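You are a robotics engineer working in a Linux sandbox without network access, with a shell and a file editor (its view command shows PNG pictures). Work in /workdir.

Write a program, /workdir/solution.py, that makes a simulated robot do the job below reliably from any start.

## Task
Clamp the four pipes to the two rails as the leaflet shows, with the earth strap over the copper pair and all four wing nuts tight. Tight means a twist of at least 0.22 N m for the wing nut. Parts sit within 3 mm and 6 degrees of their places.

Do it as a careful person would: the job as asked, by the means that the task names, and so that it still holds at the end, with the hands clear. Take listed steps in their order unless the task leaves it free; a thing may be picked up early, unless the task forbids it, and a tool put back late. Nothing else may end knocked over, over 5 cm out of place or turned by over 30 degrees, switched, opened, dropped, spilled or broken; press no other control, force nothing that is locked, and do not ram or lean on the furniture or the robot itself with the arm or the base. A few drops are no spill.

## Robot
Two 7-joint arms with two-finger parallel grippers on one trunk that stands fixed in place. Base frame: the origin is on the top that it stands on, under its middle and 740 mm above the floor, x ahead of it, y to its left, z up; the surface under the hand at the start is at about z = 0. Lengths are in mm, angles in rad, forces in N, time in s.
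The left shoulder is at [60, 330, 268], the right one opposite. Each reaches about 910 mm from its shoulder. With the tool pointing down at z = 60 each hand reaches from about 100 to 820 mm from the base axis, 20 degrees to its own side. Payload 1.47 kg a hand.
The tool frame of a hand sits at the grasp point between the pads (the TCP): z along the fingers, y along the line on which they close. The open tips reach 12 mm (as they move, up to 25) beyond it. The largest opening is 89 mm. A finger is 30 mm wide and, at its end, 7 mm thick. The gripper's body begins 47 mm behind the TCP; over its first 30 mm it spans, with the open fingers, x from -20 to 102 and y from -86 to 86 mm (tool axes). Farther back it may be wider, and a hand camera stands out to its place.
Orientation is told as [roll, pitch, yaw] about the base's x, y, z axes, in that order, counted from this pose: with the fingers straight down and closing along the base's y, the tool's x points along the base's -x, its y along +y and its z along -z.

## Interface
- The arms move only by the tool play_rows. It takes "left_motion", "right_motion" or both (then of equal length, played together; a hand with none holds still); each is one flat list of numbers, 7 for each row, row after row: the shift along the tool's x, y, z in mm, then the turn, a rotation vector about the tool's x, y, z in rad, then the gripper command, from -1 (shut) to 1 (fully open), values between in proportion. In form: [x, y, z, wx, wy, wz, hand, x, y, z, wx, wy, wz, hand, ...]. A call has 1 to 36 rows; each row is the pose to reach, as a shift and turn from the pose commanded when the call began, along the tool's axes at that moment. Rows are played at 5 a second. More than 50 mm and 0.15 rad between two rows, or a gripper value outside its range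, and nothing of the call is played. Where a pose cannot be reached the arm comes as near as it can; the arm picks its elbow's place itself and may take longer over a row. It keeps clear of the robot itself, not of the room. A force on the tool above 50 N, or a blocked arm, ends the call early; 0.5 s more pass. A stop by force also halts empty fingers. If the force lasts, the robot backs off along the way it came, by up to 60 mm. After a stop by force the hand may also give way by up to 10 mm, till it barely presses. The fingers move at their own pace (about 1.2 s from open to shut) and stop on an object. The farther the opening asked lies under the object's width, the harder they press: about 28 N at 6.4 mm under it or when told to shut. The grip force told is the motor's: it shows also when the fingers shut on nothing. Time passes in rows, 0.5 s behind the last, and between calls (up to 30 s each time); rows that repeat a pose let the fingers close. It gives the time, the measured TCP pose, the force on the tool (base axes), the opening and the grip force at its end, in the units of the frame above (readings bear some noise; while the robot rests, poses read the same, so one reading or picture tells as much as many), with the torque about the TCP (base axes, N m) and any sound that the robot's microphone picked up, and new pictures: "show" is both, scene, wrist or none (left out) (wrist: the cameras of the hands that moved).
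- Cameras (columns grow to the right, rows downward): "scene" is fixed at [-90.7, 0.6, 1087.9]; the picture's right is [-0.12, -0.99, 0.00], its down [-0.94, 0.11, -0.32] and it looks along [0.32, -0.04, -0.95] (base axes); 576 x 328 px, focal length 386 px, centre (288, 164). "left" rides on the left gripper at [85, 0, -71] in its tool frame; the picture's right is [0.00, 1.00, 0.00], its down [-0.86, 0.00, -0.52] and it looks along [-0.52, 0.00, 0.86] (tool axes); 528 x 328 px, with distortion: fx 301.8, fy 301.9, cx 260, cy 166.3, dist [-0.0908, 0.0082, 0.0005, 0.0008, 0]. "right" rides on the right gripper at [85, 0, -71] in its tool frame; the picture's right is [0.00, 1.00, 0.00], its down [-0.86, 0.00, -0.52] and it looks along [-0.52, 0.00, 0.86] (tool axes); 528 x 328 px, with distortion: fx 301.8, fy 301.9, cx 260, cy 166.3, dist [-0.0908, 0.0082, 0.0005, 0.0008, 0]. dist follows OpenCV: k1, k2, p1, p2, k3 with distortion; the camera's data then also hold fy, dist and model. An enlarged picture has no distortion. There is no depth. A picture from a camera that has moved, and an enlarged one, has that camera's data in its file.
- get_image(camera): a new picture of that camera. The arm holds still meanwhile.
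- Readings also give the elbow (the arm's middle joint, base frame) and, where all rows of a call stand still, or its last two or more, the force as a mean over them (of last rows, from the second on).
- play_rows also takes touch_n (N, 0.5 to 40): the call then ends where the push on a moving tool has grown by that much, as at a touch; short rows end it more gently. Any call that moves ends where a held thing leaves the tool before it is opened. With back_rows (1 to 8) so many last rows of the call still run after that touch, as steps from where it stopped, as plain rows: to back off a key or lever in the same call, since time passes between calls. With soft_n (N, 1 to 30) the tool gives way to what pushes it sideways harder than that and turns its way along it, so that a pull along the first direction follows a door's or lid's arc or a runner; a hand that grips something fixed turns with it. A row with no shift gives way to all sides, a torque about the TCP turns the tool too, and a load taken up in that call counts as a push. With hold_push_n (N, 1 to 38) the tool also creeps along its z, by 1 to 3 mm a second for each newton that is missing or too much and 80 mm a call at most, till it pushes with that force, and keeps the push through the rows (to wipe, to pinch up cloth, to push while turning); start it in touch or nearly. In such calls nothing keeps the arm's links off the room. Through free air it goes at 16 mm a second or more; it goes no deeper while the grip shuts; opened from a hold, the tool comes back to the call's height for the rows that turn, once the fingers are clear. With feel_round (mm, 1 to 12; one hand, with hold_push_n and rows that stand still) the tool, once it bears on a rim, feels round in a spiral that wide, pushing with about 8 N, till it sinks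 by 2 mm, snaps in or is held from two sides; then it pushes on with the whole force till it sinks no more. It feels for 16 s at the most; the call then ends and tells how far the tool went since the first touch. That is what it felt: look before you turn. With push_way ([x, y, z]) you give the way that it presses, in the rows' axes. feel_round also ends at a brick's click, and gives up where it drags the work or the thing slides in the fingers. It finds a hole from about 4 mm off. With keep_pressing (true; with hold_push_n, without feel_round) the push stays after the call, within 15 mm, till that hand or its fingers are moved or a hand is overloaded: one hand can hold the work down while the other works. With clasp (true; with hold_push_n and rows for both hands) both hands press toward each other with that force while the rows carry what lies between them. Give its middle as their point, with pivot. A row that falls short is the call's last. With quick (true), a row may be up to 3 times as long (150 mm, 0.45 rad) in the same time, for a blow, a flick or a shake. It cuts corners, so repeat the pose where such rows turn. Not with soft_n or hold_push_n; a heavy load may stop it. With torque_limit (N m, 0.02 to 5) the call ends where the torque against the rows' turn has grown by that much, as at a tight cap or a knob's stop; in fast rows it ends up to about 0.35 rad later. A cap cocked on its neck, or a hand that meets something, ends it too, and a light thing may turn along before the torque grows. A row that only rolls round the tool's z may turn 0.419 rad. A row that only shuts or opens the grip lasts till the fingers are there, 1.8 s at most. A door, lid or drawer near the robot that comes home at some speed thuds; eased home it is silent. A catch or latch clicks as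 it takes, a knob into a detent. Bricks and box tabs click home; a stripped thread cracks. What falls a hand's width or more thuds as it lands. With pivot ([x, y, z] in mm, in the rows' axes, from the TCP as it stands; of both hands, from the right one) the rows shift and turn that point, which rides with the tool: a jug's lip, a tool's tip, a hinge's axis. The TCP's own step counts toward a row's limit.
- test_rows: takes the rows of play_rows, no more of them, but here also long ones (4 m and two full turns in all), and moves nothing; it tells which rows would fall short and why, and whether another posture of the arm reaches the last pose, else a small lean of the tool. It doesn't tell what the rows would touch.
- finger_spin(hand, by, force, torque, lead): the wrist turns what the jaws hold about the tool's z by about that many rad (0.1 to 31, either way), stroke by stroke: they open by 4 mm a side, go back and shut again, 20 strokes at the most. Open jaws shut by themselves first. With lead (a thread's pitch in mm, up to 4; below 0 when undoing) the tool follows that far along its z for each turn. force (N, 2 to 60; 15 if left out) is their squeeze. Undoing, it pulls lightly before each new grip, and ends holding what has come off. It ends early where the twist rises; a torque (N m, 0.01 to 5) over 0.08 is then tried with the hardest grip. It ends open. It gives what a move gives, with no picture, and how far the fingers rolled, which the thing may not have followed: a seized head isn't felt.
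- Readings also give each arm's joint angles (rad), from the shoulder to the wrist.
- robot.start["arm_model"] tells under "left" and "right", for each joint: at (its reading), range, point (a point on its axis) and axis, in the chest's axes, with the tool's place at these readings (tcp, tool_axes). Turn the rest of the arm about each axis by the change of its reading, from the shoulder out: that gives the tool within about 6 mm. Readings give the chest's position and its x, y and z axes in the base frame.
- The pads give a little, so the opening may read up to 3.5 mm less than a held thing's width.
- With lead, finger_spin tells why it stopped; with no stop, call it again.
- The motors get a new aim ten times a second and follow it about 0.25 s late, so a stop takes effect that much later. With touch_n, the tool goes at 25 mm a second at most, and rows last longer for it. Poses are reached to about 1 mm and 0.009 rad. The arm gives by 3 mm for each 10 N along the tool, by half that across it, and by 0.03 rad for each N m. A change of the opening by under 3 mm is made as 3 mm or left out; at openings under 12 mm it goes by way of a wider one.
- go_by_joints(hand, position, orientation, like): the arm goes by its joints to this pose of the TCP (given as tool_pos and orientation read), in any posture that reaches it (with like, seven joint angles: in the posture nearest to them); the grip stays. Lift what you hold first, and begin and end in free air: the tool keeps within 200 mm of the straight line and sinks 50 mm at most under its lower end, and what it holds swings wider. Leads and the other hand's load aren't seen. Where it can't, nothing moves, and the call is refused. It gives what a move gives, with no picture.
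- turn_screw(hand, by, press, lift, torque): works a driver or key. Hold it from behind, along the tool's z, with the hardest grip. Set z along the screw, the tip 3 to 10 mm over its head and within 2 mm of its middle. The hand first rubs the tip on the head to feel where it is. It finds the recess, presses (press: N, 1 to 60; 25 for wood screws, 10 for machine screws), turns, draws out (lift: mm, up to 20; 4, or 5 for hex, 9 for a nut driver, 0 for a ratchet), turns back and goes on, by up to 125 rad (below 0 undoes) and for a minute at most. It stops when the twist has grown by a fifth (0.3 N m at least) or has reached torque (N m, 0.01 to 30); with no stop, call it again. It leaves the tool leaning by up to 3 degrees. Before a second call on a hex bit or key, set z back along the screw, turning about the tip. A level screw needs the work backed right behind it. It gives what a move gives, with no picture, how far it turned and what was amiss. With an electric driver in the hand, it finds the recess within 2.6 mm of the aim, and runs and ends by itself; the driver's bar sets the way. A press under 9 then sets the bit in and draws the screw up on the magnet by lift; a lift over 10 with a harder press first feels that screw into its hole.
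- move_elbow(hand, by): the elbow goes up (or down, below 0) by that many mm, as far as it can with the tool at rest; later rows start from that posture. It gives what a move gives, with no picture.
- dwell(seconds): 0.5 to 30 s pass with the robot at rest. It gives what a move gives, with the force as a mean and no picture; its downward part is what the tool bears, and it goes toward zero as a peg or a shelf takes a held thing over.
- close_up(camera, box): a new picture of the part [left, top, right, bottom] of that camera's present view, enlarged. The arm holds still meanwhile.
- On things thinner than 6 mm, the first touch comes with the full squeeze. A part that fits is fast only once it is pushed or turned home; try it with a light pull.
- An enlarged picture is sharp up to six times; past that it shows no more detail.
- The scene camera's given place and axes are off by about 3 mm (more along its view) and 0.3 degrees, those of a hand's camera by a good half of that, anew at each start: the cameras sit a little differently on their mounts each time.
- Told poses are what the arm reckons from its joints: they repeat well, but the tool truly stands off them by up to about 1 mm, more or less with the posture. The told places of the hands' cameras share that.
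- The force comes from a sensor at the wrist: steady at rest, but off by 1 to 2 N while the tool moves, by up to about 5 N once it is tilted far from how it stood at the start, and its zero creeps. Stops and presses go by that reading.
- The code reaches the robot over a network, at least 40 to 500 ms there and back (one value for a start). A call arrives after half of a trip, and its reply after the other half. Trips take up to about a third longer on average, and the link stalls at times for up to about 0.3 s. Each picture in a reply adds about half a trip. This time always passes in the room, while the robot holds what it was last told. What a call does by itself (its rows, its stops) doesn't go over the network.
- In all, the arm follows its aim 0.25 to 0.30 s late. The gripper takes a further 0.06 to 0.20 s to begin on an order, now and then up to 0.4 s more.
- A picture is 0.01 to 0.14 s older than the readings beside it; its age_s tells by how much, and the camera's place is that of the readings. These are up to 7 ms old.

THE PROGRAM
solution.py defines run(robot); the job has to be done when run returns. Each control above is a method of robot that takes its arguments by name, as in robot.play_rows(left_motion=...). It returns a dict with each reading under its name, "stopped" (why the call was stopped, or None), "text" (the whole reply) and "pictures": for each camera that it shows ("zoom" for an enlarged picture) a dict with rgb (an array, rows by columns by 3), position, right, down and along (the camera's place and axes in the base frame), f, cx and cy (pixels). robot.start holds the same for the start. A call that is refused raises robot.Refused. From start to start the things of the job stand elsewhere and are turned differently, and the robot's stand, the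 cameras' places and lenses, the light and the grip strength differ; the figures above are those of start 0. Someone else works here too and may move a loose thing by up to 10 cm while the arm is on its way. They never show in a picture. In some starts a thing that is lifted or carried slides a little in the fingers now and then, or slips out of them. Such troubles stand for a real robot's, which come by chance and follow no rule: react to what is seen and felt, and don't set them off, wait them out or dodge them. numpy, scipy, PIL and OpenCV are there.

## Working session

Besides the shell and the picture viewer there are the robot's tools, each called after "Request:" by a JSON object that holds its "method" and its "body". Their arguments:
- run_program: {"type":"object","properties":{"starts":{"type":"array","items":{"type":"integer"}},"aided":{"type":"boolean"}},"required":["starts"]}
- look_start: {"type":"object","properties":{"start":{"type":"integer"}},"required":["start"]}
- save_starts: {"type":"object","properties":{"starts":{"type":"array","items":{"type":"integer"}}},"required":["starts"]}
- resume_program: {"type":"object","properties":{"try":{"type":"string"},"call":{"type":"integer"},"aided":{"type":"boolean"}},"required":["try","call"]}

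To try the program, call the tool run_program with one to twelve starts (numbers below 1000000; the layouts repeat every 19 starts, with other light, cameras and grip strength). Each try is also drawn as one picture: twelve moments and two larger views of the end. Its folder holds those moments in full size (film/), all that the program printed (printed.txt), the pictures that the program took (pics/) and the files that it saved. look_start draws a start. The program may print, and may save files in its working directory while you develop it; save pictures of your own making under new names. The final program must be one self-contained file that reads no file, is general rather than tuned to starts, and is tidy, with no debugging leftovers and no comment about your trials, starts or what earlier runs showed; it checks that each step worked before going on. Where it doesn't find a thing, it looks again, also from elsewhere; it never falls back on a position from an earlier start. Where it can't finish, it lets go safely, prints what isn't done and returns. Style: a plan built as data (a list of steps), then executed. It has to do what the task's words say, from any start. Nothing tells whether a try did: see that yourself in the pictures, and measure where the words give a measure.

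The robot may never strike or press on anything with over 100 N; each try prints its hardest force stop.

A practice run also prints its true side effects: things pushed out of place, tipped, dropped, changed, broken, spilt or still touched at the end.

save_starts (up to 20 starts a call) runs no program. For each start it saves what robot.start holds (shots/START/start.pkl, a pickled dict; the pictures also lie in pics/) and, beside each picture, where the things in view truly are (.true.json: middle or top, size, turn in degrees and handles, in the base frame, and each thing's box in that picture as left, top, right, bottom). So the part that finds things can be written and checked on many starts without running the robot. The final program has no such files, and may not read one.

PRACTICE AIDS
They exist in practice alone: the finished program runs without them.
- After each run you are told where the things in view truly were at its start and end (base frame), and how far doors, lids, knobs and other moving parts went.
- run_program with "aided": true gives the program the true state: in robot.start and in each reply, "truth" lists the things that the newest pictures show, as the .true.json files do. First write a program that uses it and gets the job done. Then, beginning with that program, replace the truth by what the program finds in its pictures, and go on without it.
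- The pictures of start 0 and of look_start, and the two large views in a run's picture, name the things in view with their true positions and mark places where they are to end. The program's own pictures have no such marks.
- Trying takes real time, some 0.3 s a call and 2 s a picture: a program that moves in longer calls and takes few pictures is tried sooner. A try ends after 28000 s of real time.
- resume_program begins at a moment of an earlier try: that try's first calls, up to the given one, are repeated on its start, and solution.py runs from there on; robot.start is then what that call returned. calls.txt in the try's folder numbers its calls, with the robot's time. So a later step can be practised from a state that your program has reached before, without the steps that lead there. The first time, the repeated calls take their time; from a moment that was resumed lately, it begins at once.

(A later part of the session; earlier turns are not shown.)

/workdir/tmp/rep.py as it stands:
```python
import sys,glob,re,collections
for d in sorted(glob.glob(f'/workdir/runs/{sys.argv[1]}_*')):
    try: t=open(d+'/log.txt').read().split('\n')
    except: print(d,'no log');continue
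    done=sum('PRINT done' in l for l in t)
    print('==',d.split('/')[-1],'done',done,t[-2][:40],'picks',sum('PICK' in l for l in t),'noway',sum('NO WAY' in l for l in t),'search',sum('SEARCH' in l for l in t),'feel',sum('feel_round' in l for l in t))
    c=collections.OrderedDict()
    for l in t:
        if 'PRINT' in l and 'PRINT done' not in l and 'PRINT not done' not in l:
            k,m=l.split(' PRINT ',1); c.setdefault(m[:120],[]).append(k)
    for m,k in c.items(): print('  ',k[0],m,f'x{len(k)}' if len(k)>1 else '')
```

Request:
{"method": "run_program", "body": {"starts": [195,147,152,229,230,231,232,234,235,236]}}

```text
start 195: the program ran to its end; ended at 1670 s after 1106 calls; force stops 0; side effects: none; picture: runs/073_start195/film.png
truly, at the start (base frame, mm): small clamp saddle middle [94.0, 88.0, 11.0], turned 179.0 degrees; small clamp top middle [143.0, -33.0, 11.0], turned -49.0 degrees; hot copper pipe middle [340.0, 303.0, 17.0], turned -90.0 degrees; small clamp saddle middle [238.0, -129.0, 11.0], turned -36.0 degrees; small clamp top middle [614.0, -203.0, 11.0], turned -65.0 degrees; cold copper pipe middle [340.0, 353.0, 17.0], turned -90.0 degrees; large clamp saddle middle [103.0, -153.0, 14.0], turned -60.0 degrees; large clamp top middle [380.0, -107.0, 13.0], turned 170.0 degrees; waste pipe middle [340.0, 408.0, 22.0], turned -90.0 degrees; large clamp top middle [407.0, -324.0, 13.0], turned 108.0 degrees; waste pipe middle [340.0, 469.0, 22.0], turned -90.0 degrees; earth strap middle [150.0, 248.0, 10.0], turned -4.0 degrees; wing nut middle [135.0, 175.0, 7.0], turned 30.0 degrees; wing nut middle [447.0, 4.0, 7.0], turned -2.0 degrees; leaflet middle [620.0, 138.0, 133.0], turned -87.0 degrees
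truly, at the end (base frame, mm): small clamp saddle middle [275.0, 152.0, 32.0], turned -90.0 degrees; small clamp top middle [276.0, 152.0, 53.0], turned -90.0 degrees; hot copper pipe middle [340.0, 173.0, 43.0], turned -90.0 degrees; small clamp saddle middle [405.0, 152.0, 32.0], turned -90.0 degrees; small clamp top middle [406.0, 152.0, 54.0], turned 90.0 degrees; cold copper pipe middle [340.0, 131.0, 43.0], turned -90.0 degrees; large clamp saddle middle [275.0, 34.0, 35.0], turned -90.0 degrees; large clamp top middle [276.0, 35.0, 61.0], turned -90.0 degrees; waste pipe middle [340.0, 60.0, 48.0], turned -90.0 degrees; large clamp saddle middle [406.0, 34.0, 35.0], turned 90.0 degrees; large clamp top middle [406.0, 34.0, 61.0], turned -90.0 degrees; waste pipe middle [340.0, 8.0, 48.0], turned -90.0 degrees; earth strap middle [340.0, 152.0, 74.0], turned -179.0 degrees; wing nut middle [270.0, 24.0, 90.0], turned 57.0 degrees; wing nut middle [405.0, 152.0, 77.0], turned 125.0 degrees; wing nut middle [275.0, 152.0, 77.0], turned -8.0 degrees
stopped: gave up after 20 attempts
end 1669.6 1022

start 147: the program ran to its end; ended at 1923 s after 934 calls; force stops 0; side effects: none; picture: runs/073_start147/film.png
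truly, at the start (base frame, mm): small clamp saddle middle [204.0, -448.0, 11.0], turned 99.0 degrees; hot copper pipe middle [340.0, 3.0, 17.0], turned -90.0 degrees; small clamp saddle middle [377.0, -429.0, 11.0], turned -3.0 degrees; small clamp top middle [476.0, -558.0, 11.0], turned 96.0 degrees; cold copper pipe middle [340.0, 53.0, 17.0], turned -90.0 degrees; large clamp saddle middle [186.0, -558.0, 14.0], turned -50.0 degrees; large clamp top middle [368.0, -510.0, 13.0], turned -53.0 degrees; waste pipe middle [340.0, 108.0, 22.0], turned -90.0 degrees; large clamp saddle middle [249.0, -690.0, 14.0], turned -144.0 degrees; large clamp top middle [424.0, -658.0, 13.0], turned -39.0 degrees; waste pipe middle [340.0, 169.0, 22.0], turned -90.0 degrees; earth strap middle [13.0, -132.0, 10.0], turned -57.0 degrees; wing nut middle [110.0, -179.0, 7.0], turned -23.0 degrees; wing nut middle [200.0, -38.0, 7.0], turned -27.0 degrees; wing nut middle [454.0, -160.0, 7.0], turned -32.0 degrees; wing nut middle [470.0, -383.0, 7.0], turned 149.0 degrees
truly, at the end (base frame, mm): small clamp saddle middle [405.0, -148.0, 32.0], turned -90.0 degrees; small clamp top middle [405.0, -148.0, 53.0], turned -90.0 degrees; hot copper pipe middle [340.0, -127.0, 43.0], turned -90.0 degrees; small clamp saddle middle [275.0, -148.0, 32.0], turned 90.0 degrees; small clamp top middle [276.0, -148.0, 53.0], turned -90.0 degrees; cold copper pipe middle [339.0, -169.0, 43.0], turned -90.0 degrees; large clamp saddle middle [275.0, -266.0, 35.0], turned 90.0 degrees; large clamp top middle [405.0, -266.0, 61.0], turned 90.0 degrees; waste pipe middle [340.0, -240.0, 48.0], turned -90.0 degrees; large clamp saddle middle [405.0, -266.0, 35.0], turned 90.0 degrees;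 large clamp top middle [275.0, -267.0, 61.0], turned 90.0 degrees; waste pipe middle [340.0, -292.0, 48.0], turned -90.0 degrees; earth strap middle [340.0, -148.0, 74.0], turned 0.0 degrees; wing nut middle [405.0, -266.0, 84.0], turned 59.0 degrees; wing nut middle [405.0, -148.0, 77.0], turned 35.0 degrees; wing nut middle [275.0, -148.0, 77.0], turned -107.0 degrees
end 1922.3 934

start 152: the program ran to its end; ended at 1863 s after 1109 calls; force stops 0; side effects: none; picture: runs/073_start152/film.png
truly, at the start (base frame, mm): small clamp top middle [332.0, -246.0, 11.0], turned 52.0 degrees; hot copper pipe middle [340.0, 203.0, 17.0], turned -90.0 degrees; small clamp saddle middle [230.0, -254.0, 11.0], turned 99.0 degrees; small clamp top middle [41.0, -119.0, 11.0], turned 77.0 degrees; cold copper pipe middle [340.0, 253.0, 17.0], turned -90.0 degrees; large clamp saddle middle [177.0, -467.0, 14.0], turned 122.0 degrees; large clamp top middle [374.0, -441.0, 13.0], turned -74.0 degrees; waste pipe middle [340.0, 308.0, 22.0], turned -90.0 degrees; large clamp saddle middle [248.0, -374.0, 14.0], turned -88.0 degrees; large clamp top middle [442.0, -229.0, 13.0], turned 57.0 degrees; waste pipe middle [340.0, 369.0, 22.0], turned -90.0 degrees; wing nut middle [421.0, 158.0, 7.0], turned -168.0 degrees; wing nut middle [83.0, -11.0, 7.0], turned -56.0 degrees; wing nut middle [451.0, 27.0, 7.0], turned 34.0 degrees; wing nut middle [29.0, -238.0, 7.0], turned 116.0 degrees; leaflet middle [630.0, 4.0, 133.0], turned -80.0 degrees
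truly, at the end (base frame, mm): small clamp saddle middle [275.0, 52.0, 32.0], turned -90.0 degrees; small clamp top middle [274.0, 53.0, 54.0], turned 89.0 degrees; hot copper pipe middle [339.0, 73.0, 43.0], turned -91.0 degrees; small clamp saddle middle [405.0, 51.0, 32.0], turned 89.0 degrees; small clamp top middle [404.0, 51.0, 53.0], turned -91.0 degrees; cold copper pipe middle [338.0, 31.0, 43.0], turned -91.0 degrees; large clamp saddle middle [275.0, -66.0, 35.0], turned -90.0 degrees; large clamp top middle [275.0, -66.0, 61.0], turned 90.0 degrees; waste pipe middle [340.0, -40.0, 48.0], turned -90.0 degrees; large clamp saddle middle [405.0, -66.0, 35.0], turned 90.0 degrees; large clamp top middle [405.0, -66.0, 61.0], turned 90.0 degrees; waste pipe middle [339.0, -92.0, 48.0], turned -90.0 degrees; earth strap middle [340.0, 53.0, 74.0], turned 0.0 degrees; wing nut middle [405.0, -66.0, 84.0], turned 75.0 degrees; wing nut middle [405.0, 52.0, 77.0], turned -4.0 degrees; wing nut middle [275.0, 52.0, 77.0], turned -36.0 degrees
end 1862.8 1108

start 229: the program ran to its end; ended at 1723 s after 995 calls; force stops 0; side effects: none; picture: runs/073_start229/film.png
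truly, at the start (base frame, mm): small clamp saddle middle [116.0, 172.0, 11.0], turned 14.0 degrees; small clamp top middle [116.0, 45.0, 11.0], turned 92.0 degrees; hot copper pipe middle [340.0, 403.0, 17.0], turned -90.0 degrees; small clamp saddle middle [86.0, -111.0, 11.0], turned 77.0 degrees; small clamp top middle [469.0, -119.0, 11.0], turned 47.0 degrees; cold copper pipe middle [340.0, 453.0, 17.0], turned -90.0 degrees; large clamp saddle middle [383.0, -41.0, 14.0], turned 112.0 degrees; large clamp top middle [564.0, -143.0, 13.0], turned -96.0 degrees; waste pipe middle [340.0, 508.0, 22.0], turned -90.0 degrees; large clamp saddle middle [452.0, -278.0, 14.0], turned 135.0 degrees; large clamp top middle [253.0, -107.0, 13.0], turned 117.0 degrees; waste pipe middle [340.0, 569.0, 22.0], turned -90.0 degrees; earth strap middle [143.0, 450.0, 10.0], turned 166.0 degrees; wing nut middle [185.0, 103.0, 7.0], turned -147.0 degrees; wing nut middle [139.0, 249.0, 7.0], turned -74.0 degrees; leaflet middle [633.0, 221.0, 133.0], turned -80.0 degrees
truly, at the end (base frame, mm): small clamp saddle middle [405.0, 252.0, 32.0], turned 90.0 degrees; small clamp top middle [275.0, 251.0, 53.0], turned 90.0 degrees; hot copper pipe middle [341.0, 273.0, 43.0], turned -90.0 degrees; small clamp saddle middle [275.0, 251.0, 32.0], turned 90.0 degrees; small clamp top middle [405.0, 252.0, 54.0], turned 90.0 degrees; cold copper pipe middle [341.0, 231.0, 43.0], turned -90.0 degrees; large clamp saddle middle [405.0, 134.0, 35.0], turned 90.0 degrees; large clamp top middle [276.0, 134.0, 61.0], turned -90.0 degrees; waste pipe middle [340.0, 108.0, 48.0], turned -90.0 degrees; large clamp top middle [405.0, 134.0, 61.0], turned 90.0 degrees; waste pipe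 middle [340.0, 160.0, 48.0], turned -90.0 degrees; earth strap middle [340.0, 251.0, 74.0], turned -180.0 degrees; wing nut middle [275.0, 252.0, 77.0], turned -169.0 degrees; wing nut middle [405.0, 134.0, 84.0], turned -131.0 degrees; wing nut middle [405.0, 252.0, 77.0], turned 106.0 degrees; wing nut middle [275.0, 134.0, 84.0], turned 84.0 degrees
end 1723.0 980

start 230: the program ran to its end; ended at 1497 s after 857 calls; force stops 0; side effects: none; picture: runs/073_start230/film.png
truly, at the start (base frame, mm): small clamp saddle middle [153.0, 9.0, 11.0], turned 77.0 degrees; small clamp top middle [540.0, -45.0, 11.0], turned -38.0 degrees; hot copper pipe middle [340.0, 403.0, 17.0], turned -90.0 degrees; small clamp saddle middle [219.0, -183.0, 11.0], turned -22.0 degrees; small clamp top middle [286.0, -32.0, 11.0], turned 51.0 degrees; cold copper pipe middle [340.0, 453.0, 17.0], turned -90.0 degrees; large clamp saddle middle [441.0, -56.0, 14.0], turned 108.0 degrees; large clamp top middle [610.0, -132.0, 13.0], turned -8.0 degrees; waste pipe middle [340.0, 508.0, 22.0], turned -90.0 degrees; large clamp saddle middle [309.0, -302.0, 14.0], turned -31.0 degrees; large clamp top middle [426.0, -242.0, 13.0], turned 120.0 degrees; waste pipe middle [340.0, 569.0, 22.0], turned -90.0 degrees; earth strap middle [141.0, 485.0, 10.0], turned -66.0 degrees; wing nut middle [170.0, 112.0, 7.0], turned 152.0 degrees; wing nut middle [109.0, 167.0, 7.0], turned 28.0 degrees; wing nut middle [191.0, 257.0, 7.0], turned -173.0 degrees
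truly, at the end (base frame, mm): small clamp saddle middle [275.0, 252.0, 32.0], turned 90.0 degrees; small clamp top middle [406.0, 252.0, 54.0], turned -90.0 degrees; hot copper pipe middle [340.0, 273.0, 43.0], turned -90.0 degrees; small clamp saddle middle [405.0, 252.0, 32.0], turned -90.0 degrees; small clamp top middle [276.0, 252.0, 53.0], turned 90.0 degrees; cold copper pipe middle [340.0, 231.0, 43.0], turned -90.0 degrees; large clamp saddle middle [276.0, 134.0, 35.0], turned 90.0 degrees; large clamp top middle [406.0, 135.0, 61.0], turned 90.0 degrees; waste pipe middle [340.0, 109.0, 48.0], turned -90.0 degrees; large clamp saddle middle [405.0, 135.0, 35.0], turned 90.0 degrees; large clamp top middle [275.0, 134.0, 61.0], turned -90.0 degrees; waste pipe middle [340.0, 161.0, 48.0], turned -90.0 degrees; earth strap middle [340.0, 251.0, 74.0], turned -180.0 degrees; wing nut middle [275.0, 252.0, 77.0], turned 9.0 degrees; wing nut middle [405.0, 134.0, 84.0], turned 76.0 degrees; wing nut middle [405.0, 252.0, 77.0], turned 106.0 degrees
end 1496.8 846

start 231: the program ran to its end; ended at 1542 s after 912 calls; force stops 0; side effects: none; picture: runs/073_start231/film.png
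truly, at the start (base frame, mm): small clamp saddle middle [361.0, -427.0, 11.0], turned -91.0 degrees; small clamp top middle [106.0, -33.0, 11.0], turned 27.0 degrees; hot copper pipe middle [340.0, 203.0, 17.0], turned -90.0 degrees; small clamp saddle middle [178.0, -170.0, 11.0], turned -100.0 degrees; small clamp top middle [474.0, -243.0, 11.0], turned -82.0 degrees; cold copper pipe middle [340.0, 253.0, 17.0], turned -90.0 degrees; large clamp saddle middle [208.0, -319.0, 14.0], turned 15.0 degrees; large clamp top middle [543.0, -322.0, 13.0], turned -77.0 degrees; waste pipe middle [340.0, 308.0, 22.0], turned -90.0 degrees; large clamp saddle middle [179.0, -456.0, 14.0], turned 165.0 degrees; large clamp top middle [439.0, -400.0, 13.0], turned 132.0 degrees; waste pipe middle [340.0, 369.0, 22.0], turned -90.0 degrees; earth strap middle [72.0, 144.0, 10.0], turned -104.0 degrees; wing nut middle [309.0, 151.0, 7.0], turned -65.0 degrees; wing nut middle [444.0, 159.0, 7.0], turned 16.0 degrees; wing nut middle [199.0, -78.0, 7.0], turned -53.0 degrees
truly, at the end (base frame, mm): small clamp saddle middle [275.0, 52.0, 32.0], turned 90.0 degrees; small clamp top middle [405.0, 52.0, 54.0], turned 90.0 degrees; hot copper pipe middle [339.0, 73.0, 43.0], turned -90.0 degrees; small clamp saddle middle [405.0, 51.0, 32.0], turned -90.0 degrees; small clamp top middle [275.0, 52.0, 53.0], turned -90.0 degrees; cold copper pipe middle [340.0, 31.0, 43.0], turned -90.0 degrees; large clamp saddle middle [405.0, -67.0, 35.0], turned -90.0 degrees; large clamp top middle [274.0, -66.0, 61.0], turned 90.0 degrees; waste pipe middle [339.0, -92.0, 48.0], turned -90.0 degrees; large clamp saddle middle [275.0, -66.0, 35.0], turned -90.0 degrees; large clamp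 top middle [405.0, -66.0, 61.0], turned -90.0 degrees; waste pipe middle [339.0, -40.0, 48.0], turned -90.0 degrees; earth strap middle [339.0, 51.0, 74.0], turned 180.0 degrees; wing nut middle [405.0, -66.0, 84.0], turned -118.0 degrees; wing nut middle [275.0, 52.0, 77.0], turned 176.0 degrees; wing nut middle [275.0, -66.0, 84.0], turned -97.0 degrees
end 1541.5 908

start 232: the program ran to its end; ended at 1496 s after 875 calls; force stops 0; side effects: none; picture: runs/073_start232/film.png
truly, at the start (base frame, mm): small clamp saddle middle [86.0, 109.0, 11.0], turned 177.0 degrees; small clamp top middle [244.0, -19.0, 11.0], turned 97.0 degrees; hot copper pipe middle [340.0, 403.0, 17.0], turned -90.0 degrees; small clamp top middle [186.0, -203.0, 11.0], turned -86.0 degrees; cold copper pipe middle [340.0, 453.0, 17.0], turned -90.0 degrees; large clamp saddle middle [140.0, -26.0, 14.0], turned -99.0 degrees; large clamp top middle [403.0, -199.0, 13.0], turned -85.0 degrees; waste pipe middle [340.0, 508.0, 22.0], turned -90.0 degrees; large clamp saddle middle [334.0, -250.0, 14.0], turned -114.0 degrees; large clamp top middle [527.0, -92.0, 13.0], turned -22.0 degrees; waste pipe middle [340.0, 569.0, 22.0], turned -90.0 degrees; earth strap middle [99.0, 559.0, 10.0], turned -8.0 degrees; wing nut middle [174.0, 133.0, 7.0], turned 62.0 degrees; wing nut middle [468.0, 254.0, 7.0], turned 159.0 degrees; leaflet middle [643.0, 188.0, 133.0], turned -86.0 degrees
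truly, at the end (base frame, mm): small clamp saddle middle [275.0, 252.0, 32.0], turned 90.0 degrees; small clamp top middle [275.0, 252.0, 54.0], turned 90.0 degrees; hot copper pipe middle [340.0, 273.0, 43.0], turned -90.0 degrees; small clamp saddle middle [405.0, 252.0, 32.0], turned -90.0 degrees; small clamp top middle [406.0, 252.0, 53.0], turned -90.0 degrees; cold copper pipe middle [339.0, 231.0, 43.0], turned -90.0 degrees; large clamp saddle middle [405.0, 135.0, 35.0], turned -90.0 degrees; large clamp top middle [406.0, 135.0, 61.0], turned -90.0 degrees; waste pipe middle [341.0, 109.0, 48.0], turned -90.0 degrees; large clamp top middle [276.0, 135.0, 61.0], turned 90.0 degrees; waste pipe middle [341.0, 161.0, 48.0], turned -90.0 degrees; earth strap middle [339.0, 253.0, 74.0], turned 0.0 degrees; wing nut middle [275.0, 252.0, 77.0], turned 139.0 degrees; wing nut middle [275.0, 134.0, 84.0], turned 86.0 degrees; wing nut middle [405.0, 252.0, 77.0], turned -150.0 degrees; wing nut middle [405.0, 134.0, 84.0], turned -133.0 degrees
end 1496.4 873

start 234: the program ran to its end; ended at 2268 s after 1215 calls; force stops 0; side effects: none; picture: runs/073_start234/film.png
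truly, at the start (base frame, mm): small clamp saddle middle [363.0, -620.0, 11.0], turned 82.0 degrees; small clamp top middle [241.0, -729.0, 11.0], turned -28.0 degrees; hot copper pipe middle [290.0, -47.0, 17.0], turned -90.0 degrees; small clamp saddle middle [389.0, -518.0, 11.0], turned 95.0 degrees; small clamp top middle [62.0, -457.0, 11.0], turned 32.0 degrees; cold copper pipe middle [290.0, 3.0, 17.0], turned -90.0 degrees; large clamp saddle middle [41.0, -680.0, 14.0], turned -102.0 degrees; large clamp top middle [212.0, -565.0, 13.0], turned -123.0 degrees; waste pipe middle [290.0, 58.0, 22.0], turned -90.0 degrees; large clamp saddle middle [485.0, -520.0, 14.0], turned -168.0 degrees; large clamp top middle [487.0, -668.0, 13.0], turned 62.0 degrees; waste pipe middle [290.0, 119.0, 22.0], turned -90.0 degrees; earth strap middle [160.0, -255.0, 10.0], turned 92.0 degrees; wing nut middle [153.0, -144.0, 7.0], turned -10.0 degrees; wing nut middle [404.0, -253.0, 6.0], turned 178.0 degrees; wing nut middle [136.0, -16.0, 7.0], turned 125.0 degrees
truly, at the end (base frame, mm): small clamp saddle middle [355.0, -198.0, 32.0], turned -90.0 degrees; small clamp top middle [225.0, -198.0, 53.0], turned 90.0 degrees; hot copper pipe middle [289.0, -177.0, 43.0], turned -90.0 degrees; small clamp saddle middle [225.0, -198.0, 32.0], turned -90.0 degrees; small clamp top middle [355.0, -198.0, 54.0], turned 90.0 degrees; cold copper pipe middle [290.0, -219.0, 43.0], turned -90.0 degrees; large clamp saddle middle [225.0, -316.0, 35.0], turned -90.0 degrees; large clamp top middle [225.0, -316.0, 61.0], turned -90.0 degrees; waste pipe middle [289.0, -342.0, 48.0], turned -90.0 degrees; large clamp saddle middle [355.0, -316.0, 35.0], turned -90.0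 degrees; large clamp top middle [356.0, -316.0, 61.0], turned -90.0 degrees; waste pipe middle [290.0, -290.0, 48.0], turned -90.0 degrees; earth strap middle [289.0, -199.0, 74.0], turned -180.0 degrees; wing nut middle [225.0, -198.0, 77.0], turned 173.0 degrees; wing nut middle [355.0, -316.0, 84.0], turned 78.0 degrees; wing nut middle [225.0, -316.0, 84.0], turned -115.0 degrees
end 2268.1 1111

start 235: the program ran to its end; ended at 1617 s after 933 calls; force stops 0; side effects: none; picture: runs/073_start235/film.png
truly, at the start (base frame, mm): small clamp saddle middle [112.0, -30.0, 11.0], turned 10.0 degrees; small clamp top middle [394.0, -168.0, 11.0], turned 168.0 degrees; hot copper pipe middle [340.0, 303.0, 17.0], turned -90.0 degrees; small clamp saddle middle [523.0, -280.0, 11.0], turned -125.0 degrees; small clamp top middle [440.0, -98.0, 11.0], turned -151.0 degrees; cold copper pipe middle [340.0, 353.0, 17.0], turned -90.0 degrees; large clamp saddle middle [232.0, -318.0, 14.0], turned -91.0 degrees; large clamp top middle [297.0, -244.0, 13.0], turned 99.0 degrees; waste pipe middle [340.0, 408.0, 22.0], turned -90.0 degrees; large clamp saddle middle [149.0, -141.0, 14.0], turned 99.0 degrees; large clamp top middle [404.0, -266.0, 13.0], turned 23.0 degrees; waste pipe middle [340.0, 469.0, 22.0], turned -90.0 degrees; wing nut middle [166.0, 364.0, 7.0], turned 126.0 degrees; wing nut middle [290.0, -111.0, 7.0], turned 130.0 degrees; wing nut middle [129.0, 39.0, 7.0], turned 33.0 degrees; wing nut middle [195.0, 185.0, 7.0], turned 63.0 degrees
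truly, at the end (base frame, mm): small clamp saddle middle [275.0, 152.0, 32.0], turned -90.0 degrees; small clamp top middle [275.0, 152.0, 54.0], turned -90.0 degrees; hot copper pipe middle [340.0, 173.0, 43.0], turned -90.0 degrees; small clamp saddle middle [405.0, 152.0, 32.0], turned -90.0 degrees; small clamp top middle [405.0, 152.0, 53.0], turned 90.0 degrees; cold copper pipe middle [339.0, 131.0, 43.0], turned -90.0 degrees; large clamp saddle middle [405.0, 34.0, 35.0], turned -90.0 degrees; large clamp top middle [405.0, 34.0, 61.0], turned 90.0 degrees; waste pipe middle [340.0, 8.0, 48.0], turned -90.0 degrees; large clamp saddle middle [275.0, 34.0, 35.0], turned 90.0 degrees; large clamp top middle [275.0, 34.0, 61.0], turned 90.0 degrees; waste pipe middle [339.0, 60.0, 48.0], turned -90.0 degrees; earth strap middle [340.0, 152.0, 74.0], turned 1.0 degrees; wing nut middle [405.0, 34.0, 84.0], turned -149.0 degrees; wing nut middle [405.0, 152.0, 77.0], turned -158.0 degrees; wing nut middle [275.0, 34.0, 84.0], turned -95.0 degrees
end 1617.2 932

start 236: the program ran to its end; ended at 1515 s after 920 calls; force stops 0; side effects: none; picture: runs/073_start236/film.png
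truly, at the start (base frame, mm): small clamp saddle middle [196.0, -202.0, 11.0], turned -94.0 degrees; small clamp top middle [281.0, -536.0, 11.0], turned 137.0 degrees; hot copper pipe middle [340.0, 103.0, 17.0], turned -90.0 degrees; small clamp saddle middle [421.0, -578.0, 11.0], turned 156.0 degrees; small clamp top middle [450.0, -301.0, 11.0], turned -29.0 degrees; cold copper pipe middle [340.0, 153.0, 17.0], turned -90.0 degrees; large clamp saddle middle [219.0, -391.0, 14.0], turned 154.0 degrees; large clamp top middle [327.0, -359.0, 13.0], turned -75.0 degrees; waste pipe middle [340.0, 208.0, 22.0], turned -90.0 degrees; large clamp saddle middle [582.0, -450.0, 14.0], turned 40.0 degrees; large clamp top middle [415.0, -409.0, 13.0], turned -99.0 degrees; waste pipe middle [340.0, 269.0, 22.0], turned -90.0 degrees; earth strap middle [124.0, 112.0, 10.0], turned 136.0 degrees; wing nut middle [153.0, -74.0, 7.0], turned -42.0 degrees; wing nut middle [86.0, -76.0, 7.0], turned -148.0 degrees; leaflet middle [641.0, -96.0, 133.0], turned -90.0 degrees
truly, at the end (base frame, mm): small clamp saddle middle [405.0, -47.0, 32.0], turned -90.0 degrees; small clamp top middle [404.0, -47.0, 53.0], turned -90.0 degrees; hot copper pipe middle [340.0, -26.0, 43.0], turned -90.0 degrees; small clamp saddle middle [275.0, -47.0, 32.0], turned -90.0 degrees; small clamp top middle [275.0, -47.0, 54.0], turned 90.0 degrees; cold copper pipe middle [340.0, -68.0, 43.0], turned -90.0 degrees; large clamp saddle middle [405.0, -166.0, 35.0], turned -90.0 degrees; large clamp top middle [275.0, -166.0, 61.0], turned 90.0 degrees; waste pipe middle [339.0, -192.0, 48.0], turned -90.0 degrees; large clamp saddle middle [276.0, -166.0, 35.0], turned 90.0 degrees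; large clamp top middle [404.0, -167.0, 61.0], turned 90.0 degrees; waste pipe middle [339.0, -140.0, 48.0], turned -90.0 degrees; earth strap middle [340.0, -47.0, 74.0], turned 0.0 degrees; wing nut middle [405.0, -166.0, 84.0], turned 74.0 degrees; wing nut middle [275.0, -48.0, 77.0], turned -54.0 degrees; wing nut middle [275.0, -166.0, 84.0], turned 85.0 degrees
end 1514.7 907
```

```bash
cd /workdir; python3 tmp/rep.py 073 | cut -c1-200; grep -n "PRINT" runs/073_start195/log.txt | tail -32 | cut -c1-170
```

```text
== 073_start147 done 23 [1922|934] END cpu 117.403225122 rss 246 picks 22 noway 0 search 4 feel 0
   [437|252] room beside the plate: the wing nut slipped out of the fingers 
== 073_start152 done 23 [1863|1108] END cpu 157.196572949 rss 27 picks 27 noway 0 search 6 feel 2
   [811|579] wing nut on the far small top: the wing nut can't be pushed that way 
   [1173|775] wing nut on the near large top: the wing nut slipped out of the fingers 
== 073_start195 done 19 [1670|1022] END cpu 115.311618772 rss 32 picks 22 noway 3 search 3 feel 1
   [428|259] room beside the plate: the wing nut can't be pushed that way 
   [747|494] earth strap over the copper pair: the fingers met something on the way to the earth strap 
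   [781|511] earth strap over the copper pair: the earth strap isn't where it was seen 
   [1511|876] wing nut on the near large top: the wing nut doesn't catch the thread x3
   [1608|947] wing nut on the near large top tight: the wing nut doesn't show on its stud x13
   [1663|1020] wing nut on the near large top tight: no hand gets at the wing nut x7
   [1663|1020] stopped: gave up after 20 attempts 
== 073_start229 done 23 [1723|980] END cpu 142.802392933 rss 241 picks 24 noway 0 search 1 feel 0
   [297|200] room beside the plate: the fingers shut on 0 mm instead of 39 mm 
   [305|203] room beside the plate: the wing nut isn't where it was seen 
== 073_start230 done 23 [1497|846] END cpu 89.723243039 rss 238 picks 21 noway 0 search 0 feel 2
== 073_start231 done 23 [1542|908] END cpu 89.593568664 rss 236 picks 21 noway 0 search 1 feel 0
== 073_start232 done 23 [1496|873] END cpu 103.008799373 rss 239 picks 22 noway 0 search 0 feel 0
== 073_start234 done 23 [2268|1111] END cpu 114.678469443 rss 24 picks 25 noway 4 search 1 feel 3
   [193|99] small saddle on the far rail: the fingers shut on 0 mm instead of 30 mm 
   [199|102] small saddle on the far rail: the small saddle isn't where it was seen 
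== 073_start235 done 23 [1617|932] END cpu 112.797102136 rss 257 picks 24 noway 0 search 3 feel 1
   [150|100] small saddle on the far rail: the fingers shut on 0 mm instead of 30 mm 
   [158|103] small saddle on the far rail: the small saddle isn't where it was seen 
   [828|561] wing nut on the far small top: the wing nut slipped out of the fingers 
   [1128|711] wing nut on the near large top: the wing nut slipped out of the fingers 
== 073_start236 done 23 [1515|907] END cpu 110.739110328 rss 240 picks 21 noway 0 search 1 feel 1
178:[781|511] PRINT earth strap over the copper pair: the earth strap isn't where it was seen
202:[868|560] PRINT done: earth strap over the copper pair
220:[960|615] PRINT done: wing nut on the near small top
240:[1152|693] PRINT done: wing nut on the near small top tight
259:[1243|749] PRINT done: wing nut on the far small top
277:[1388|797] PRINT done: wing nut on the far small top tight
296:[1511|876] PRINT wing nut on the near large top: the wing nut doesn't catch the thread
304:[1531|891] PRINT wing nut on the near large top: the wing nut doesn't catch the thread
312:[1551|906] PRINT wing nut on the near large top: the wing nut doesn't catch the thread
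326:[1602|942] PRINT done: wing nut on the near large top
327:[1608|947] PRINT wing nut on the near large top tight: the wing nut doesn't show on its stud
328:[1612|952] PRINT wing nut on the near large top tight: the wing nut doesn't show on its stud
329:[1616|957] PRINT wing nut on the near large top tight: the wing nut doesn't show on its stud
330:[1620|962] PRINT wing nut on the near large top tight: the wing nut doesn't show on its stud
331:[1624|967] PRINT wing nut on the near large top tight: the wing nut doesn't show on its stud
332:[1629|972] PRINT wing nut on the near large top tight: the wing nut doesn't show on its stud
333:[1634|977] PRINT wing nut on the near large top tight: the wing nut doesn't show on its stud
334:[1640|982] PRINT wing nut on the near large top tight: the wing nut doesn't show on its stud
335:[1645|987] PRINT wing nut on the near large top tight: the wing nut doesn't show on its stud
345:[1651|1001] PRINT wing nut on the near large top tight: the wing nut doesn't show on its stud
346:[1655|1006] PRINT wing nut on the near large top tight: the wing nut doesn't show on its stud
349:[1659|1013] PRINT wing nut on the near large top tight: the wing nut doesn't show on its stud
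350:[1663|1018] PRINT wing nut on the near large top tight: the wing nut doesn't show on its stud
353:[1663|1020] PRINT wing nut on the near large top tight: no hand gets at the wing nut
354:[1663|1020] PRINT wing nut on the near large top tight: no hand gets at the wing nut
355:[1663|1020] PRINT wing nut on the near large top tight: no hand gets at the wing nut
356:[1663|1020] PRINT wing nut on the near large top tight: no hand gets at the wing nut
357:[1663|1020] PRINT wing nut on the near large top tight: no hand gets at the wing nut
358:[1663|1020] PRINT wing nut on the near large top tight: no hand gets at the wing nut
359:[1663|1020] PRINT wing nut on the near large top tight: no hand gets at the wing nut
360:[1663|1020] PRINT stopped: gave up after 20 attempts
361:[1663|1020] PRINT not done: wing nut on the near large top tight; wing nut on the far large top; wing nut on the far large top tight; a last look at the work
```

```bash
cd /workdir; sed -n 278,328p runs/073_start195/log.txt | cut -c1-210; ls runs/073_start195/v0[89]*jpg | tr '\n' ' ' | sed 's/runs.073_start195.//g'; cat tmp/v.py
```

```text
[1402|804]    test left hand would fall short: row 1 (row 1: the arm would meet the robot's body; short by 342.0 mm and 0.995 rad; another posture of the arm reaches the last pose)
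[1427|819] inspect wing nut [ 35.5 175.3   6.7] moved [ 0.6  0.3 -0. ] q0.89 up-0.20 
[1430|821] PICK wing nut left w 39 [ 28.3 170.4  24.7] b-144 l0 cost 11.6 relay
[1432|822]     play l {'touch_n': 2} [ 28.9 169.1  23.3] F [0.7 1.3 3.2] Tz 0.05 w 47.7 q7 2.253 ['st 8 (left hand): touch']
[1436|826]   load [-0.1 -0.7  0.3 -1.6 -0.1  0. ] borne 0.50 w38.7 
[1467|845]     play l {'touch_n': 3} [ 346.7 -150.2   27.8] F [ 0.3  1.2 -1.2] Tz -0.13 w 38.7 q7 2.648 ['st 14 (left hand): touch']
[1469|847] SET DOWN [ 360.3 -150.3   10.6]
[1483|856] inspect wing nut [ 352.  -150.    10.5] moved [-8.4  0.3 -0.1] q0.73 up1.00 
[1487|858] PICK wing nut left w 4 [ 352.  -150.    36.4] b-100 l0 cost 2.5 direct
[1489|859]     play l {'touch_n': 4} [ 352.5 -150.1   36.4] F [ 0.2  0.5 -0.9] Tz 0.03 w 24.3 q7 -0.689 
[1492|862]   load [-0.2  0.   0.1 -0.   1.  -0.1] borne 0.86 w3.8 
[1497|868]   stud [-0.2 -0.1  0. ] 0.75
[1499|871]   stud [ 0.1 -0.2  0. ] 0.47
[1499|872]   load [ 3.6 -0.1 -4.2  0.   0.5 -0. ] borne 0.81 w3.8 
[1504|874]     play l {'touch_n': 4} [279.5  33.6 124.8] F [-0.2  0.9 -0.1] Tz 0.03 w 3.8 q7 0.937 ['st 8 (left hand): touch']
[1504|874]   lowered over 8.9 (from 17.5) [ 0.5 -0.2]
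[1508|875]     play l {'hold_push_n': 4} [274.2  28.9 124.5] F [-1.2  0.3  5. ] Tz 0.05 w 3.8 q7 -1.108 
[1511|876]     play l {'touch_n': 6} [273.6  30.8 128.3] F [ 0.5  0.2 -0.7] Tz 0.03 w 3.8 q7 -1.108 
[1511|876] PRINT wing nut on the near large top: the wing nut doesn't catch the thread
[1517|883]   stud [-0.1 -0.1  0. ] 0.76
[1519|886]   stud [ 0.  -0.2  0. ] 0.54
[1519|887]   load [-0. -0.  0.  0.  0. -0.] borne 0.78 w3.8 
[1524|889]     play l {'touch_n': 4} [279.4  33.3 124.8] F [ 0.4  0.4 -0.5] Tz 0.03 w 3.8 q7 0.935 ['st 8 (left hand): touch']
[1524|889]   lowered over 8.9 (from 17.5) [ 0.4 -0.4]
[1528|890]     play l {'hold_push_n': 4} [273.9  28.7 124.6] F [ 1.3 -0.8  3.9] Tz 0.03 w 3.8 q7 -1.107 
[1531|891]     play l {'touch_n': 6} [273.4  30.5 127.7] F [ 0.3  0.5 -1. ] Tz 0.02 w 3.8 q7 -1.107 
[1531|891] PRINT wing nut on the near large top: the wing nut doesn't catch the thread
[1537|898]   stud [-0.2 -0.2  0. ] 0.78
[1539|901]   stud [ 0.1 -0.1  0. ] 0.49
[1539|902]   load [-0.  -0.1  0.   0.  -0.  -0. ] borne 0.81 w3.8 
[1544|904]     play l {'touch_n': 4} [279.7  33.6 124.5] F [-0.1  1.2 -0.4] Tz 0.03 w 3.8 q7 0.932 ['st 8 (left hand): touch']
[1544|904]   lowered over 8.7 (from 17.5) [ 0.6 -0. ]
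[1548|905]     play l {'hold_push_n': 4} [273.6  28.9 124.6] F [-1.1  0.5  5.2] Tz 0.04 w 3.8 q7 -1.105 
[1551|906]     play l {'touch_n': 6} [273.   30.4 127.9] F [ 0.6  0.2 -1. ] Tz 0.02 w 3.8 q7 -1.1 
[1551|906] PRINT wing nut on the near large top: the wing nut doesn't catch the thread
[1561|913]     play l {'touch_n': 3} [ 317.8 -153.8   36.5] F [ 0.3  0.4 -0.3] Tz 0.03 w 3.8 q7 -1.0 ['st 15 (left hand): touch']
[1565|916] SET DOWN [ 320.5 -150.    10.6]
[1571|920] inspect wing nut [ 318.3 -152.7   10.6] moved [-2.2 -2.7  0. ] q0.71 up1.00 
[1574|922] PICK wing nut left w 4 [ 318.3 -152.7   36.3] b-120 l0 cost 2.5 direct
[1576|923]     play l {'touch_n': 4} [ 318.9 -153.1   36.8] F [ 0.4  0.1 -0.5] Tz 0.03 w 24.0 q7 -1.0 
[1579|926]   load [-0.   0.   0.1 -0.   0.3 -0.1] borne 0.80 w3.8 
[1585|932]   stud [-0.2 -0.1  0. ] 0.75
[1587|935]   stud [-0.2 -0.4  0. ] 0.50
[1587|936]   load [ 3.6 -0.1 -4.2  0.   0.7 -0. ] borne 0.79 w3.8 
[1593|938]     play l {'touch_n': 4} [279.2  33.4 124.8] F [0.1 0.2 0.1] Tz 0.03 w 3.8 q7 0.932 ['st 9 (left hand): touch']
[1593|938]   lowered over 8.7 (from 17.5) [ 0.3 -0.4]
[1596|939]     play l {'hold_push_n': 4} [273.9  29.5 124.9] F [ 0.2 -0.3  4.9] Tz 0.04 w 3.8 q7 -1.105 
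[1599|940]     play l {'touch_n': 6} [273.5  30.5 127.8] F [ 0.3  0.2 -0.7] Tz 0.02 w 3.8 q7 -1.105 
[1602|942] PRINT done: wing nut on the near large top
[1608|947] PRINT wing nut on the near large top tight: the wing nut doesn't show on its stud
[1612|952] PRINT wing nut on the near large top tight: the wing nut doesn't show on its stud
v0819_insp.jpg v0826_load.jpg v0856_insp.jpg v0862_load.jpg v0868_stud.jpg v0871_stud.jpg v0872_load.jpg v0883_stud.jpg v0886_stud.jpg v0887_load.jpg v0898_stud.jpg v0901_stud.jpg v0902_load.jpg v0920_insp.jpg v0926_load.jpg v0932_stud.jpg v0935_stud.jpg v0936_load.jpg """v.py RUN n1 n2 ... : montage of raw pictures by call number -> tmp/a.png"""
import sys,pickle,cv2,numpy as np
ps={p['n']:p for p in pickle.load(open(f'/workdir/runs/{sys.argv[1]}/pics.pkl','rb'))}
ims=[]
for n in sys.argv[2:]:
    k=min(ps,key=lambda k:abs(k-int(n))); im=cv2.resize(ps[k]['pic']['rgb'][:,:,:3],(528,328))[:,:,::-1].copy()
    cv2.putText(im,str(k),(4,20),0,0.7,(0,255,255),2); ims.append(im)
c=3 if len(ims)>4 or len(ims)==3 else min(2,len(ims))
while len(ims)%c: ims.append(ims[0]*0)
cv2.imwrite('/workdir/tmp/a.png',np.vstack([np.hstack(ims[i:i+c]) for i in range(0,len(ims),c)]))
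```

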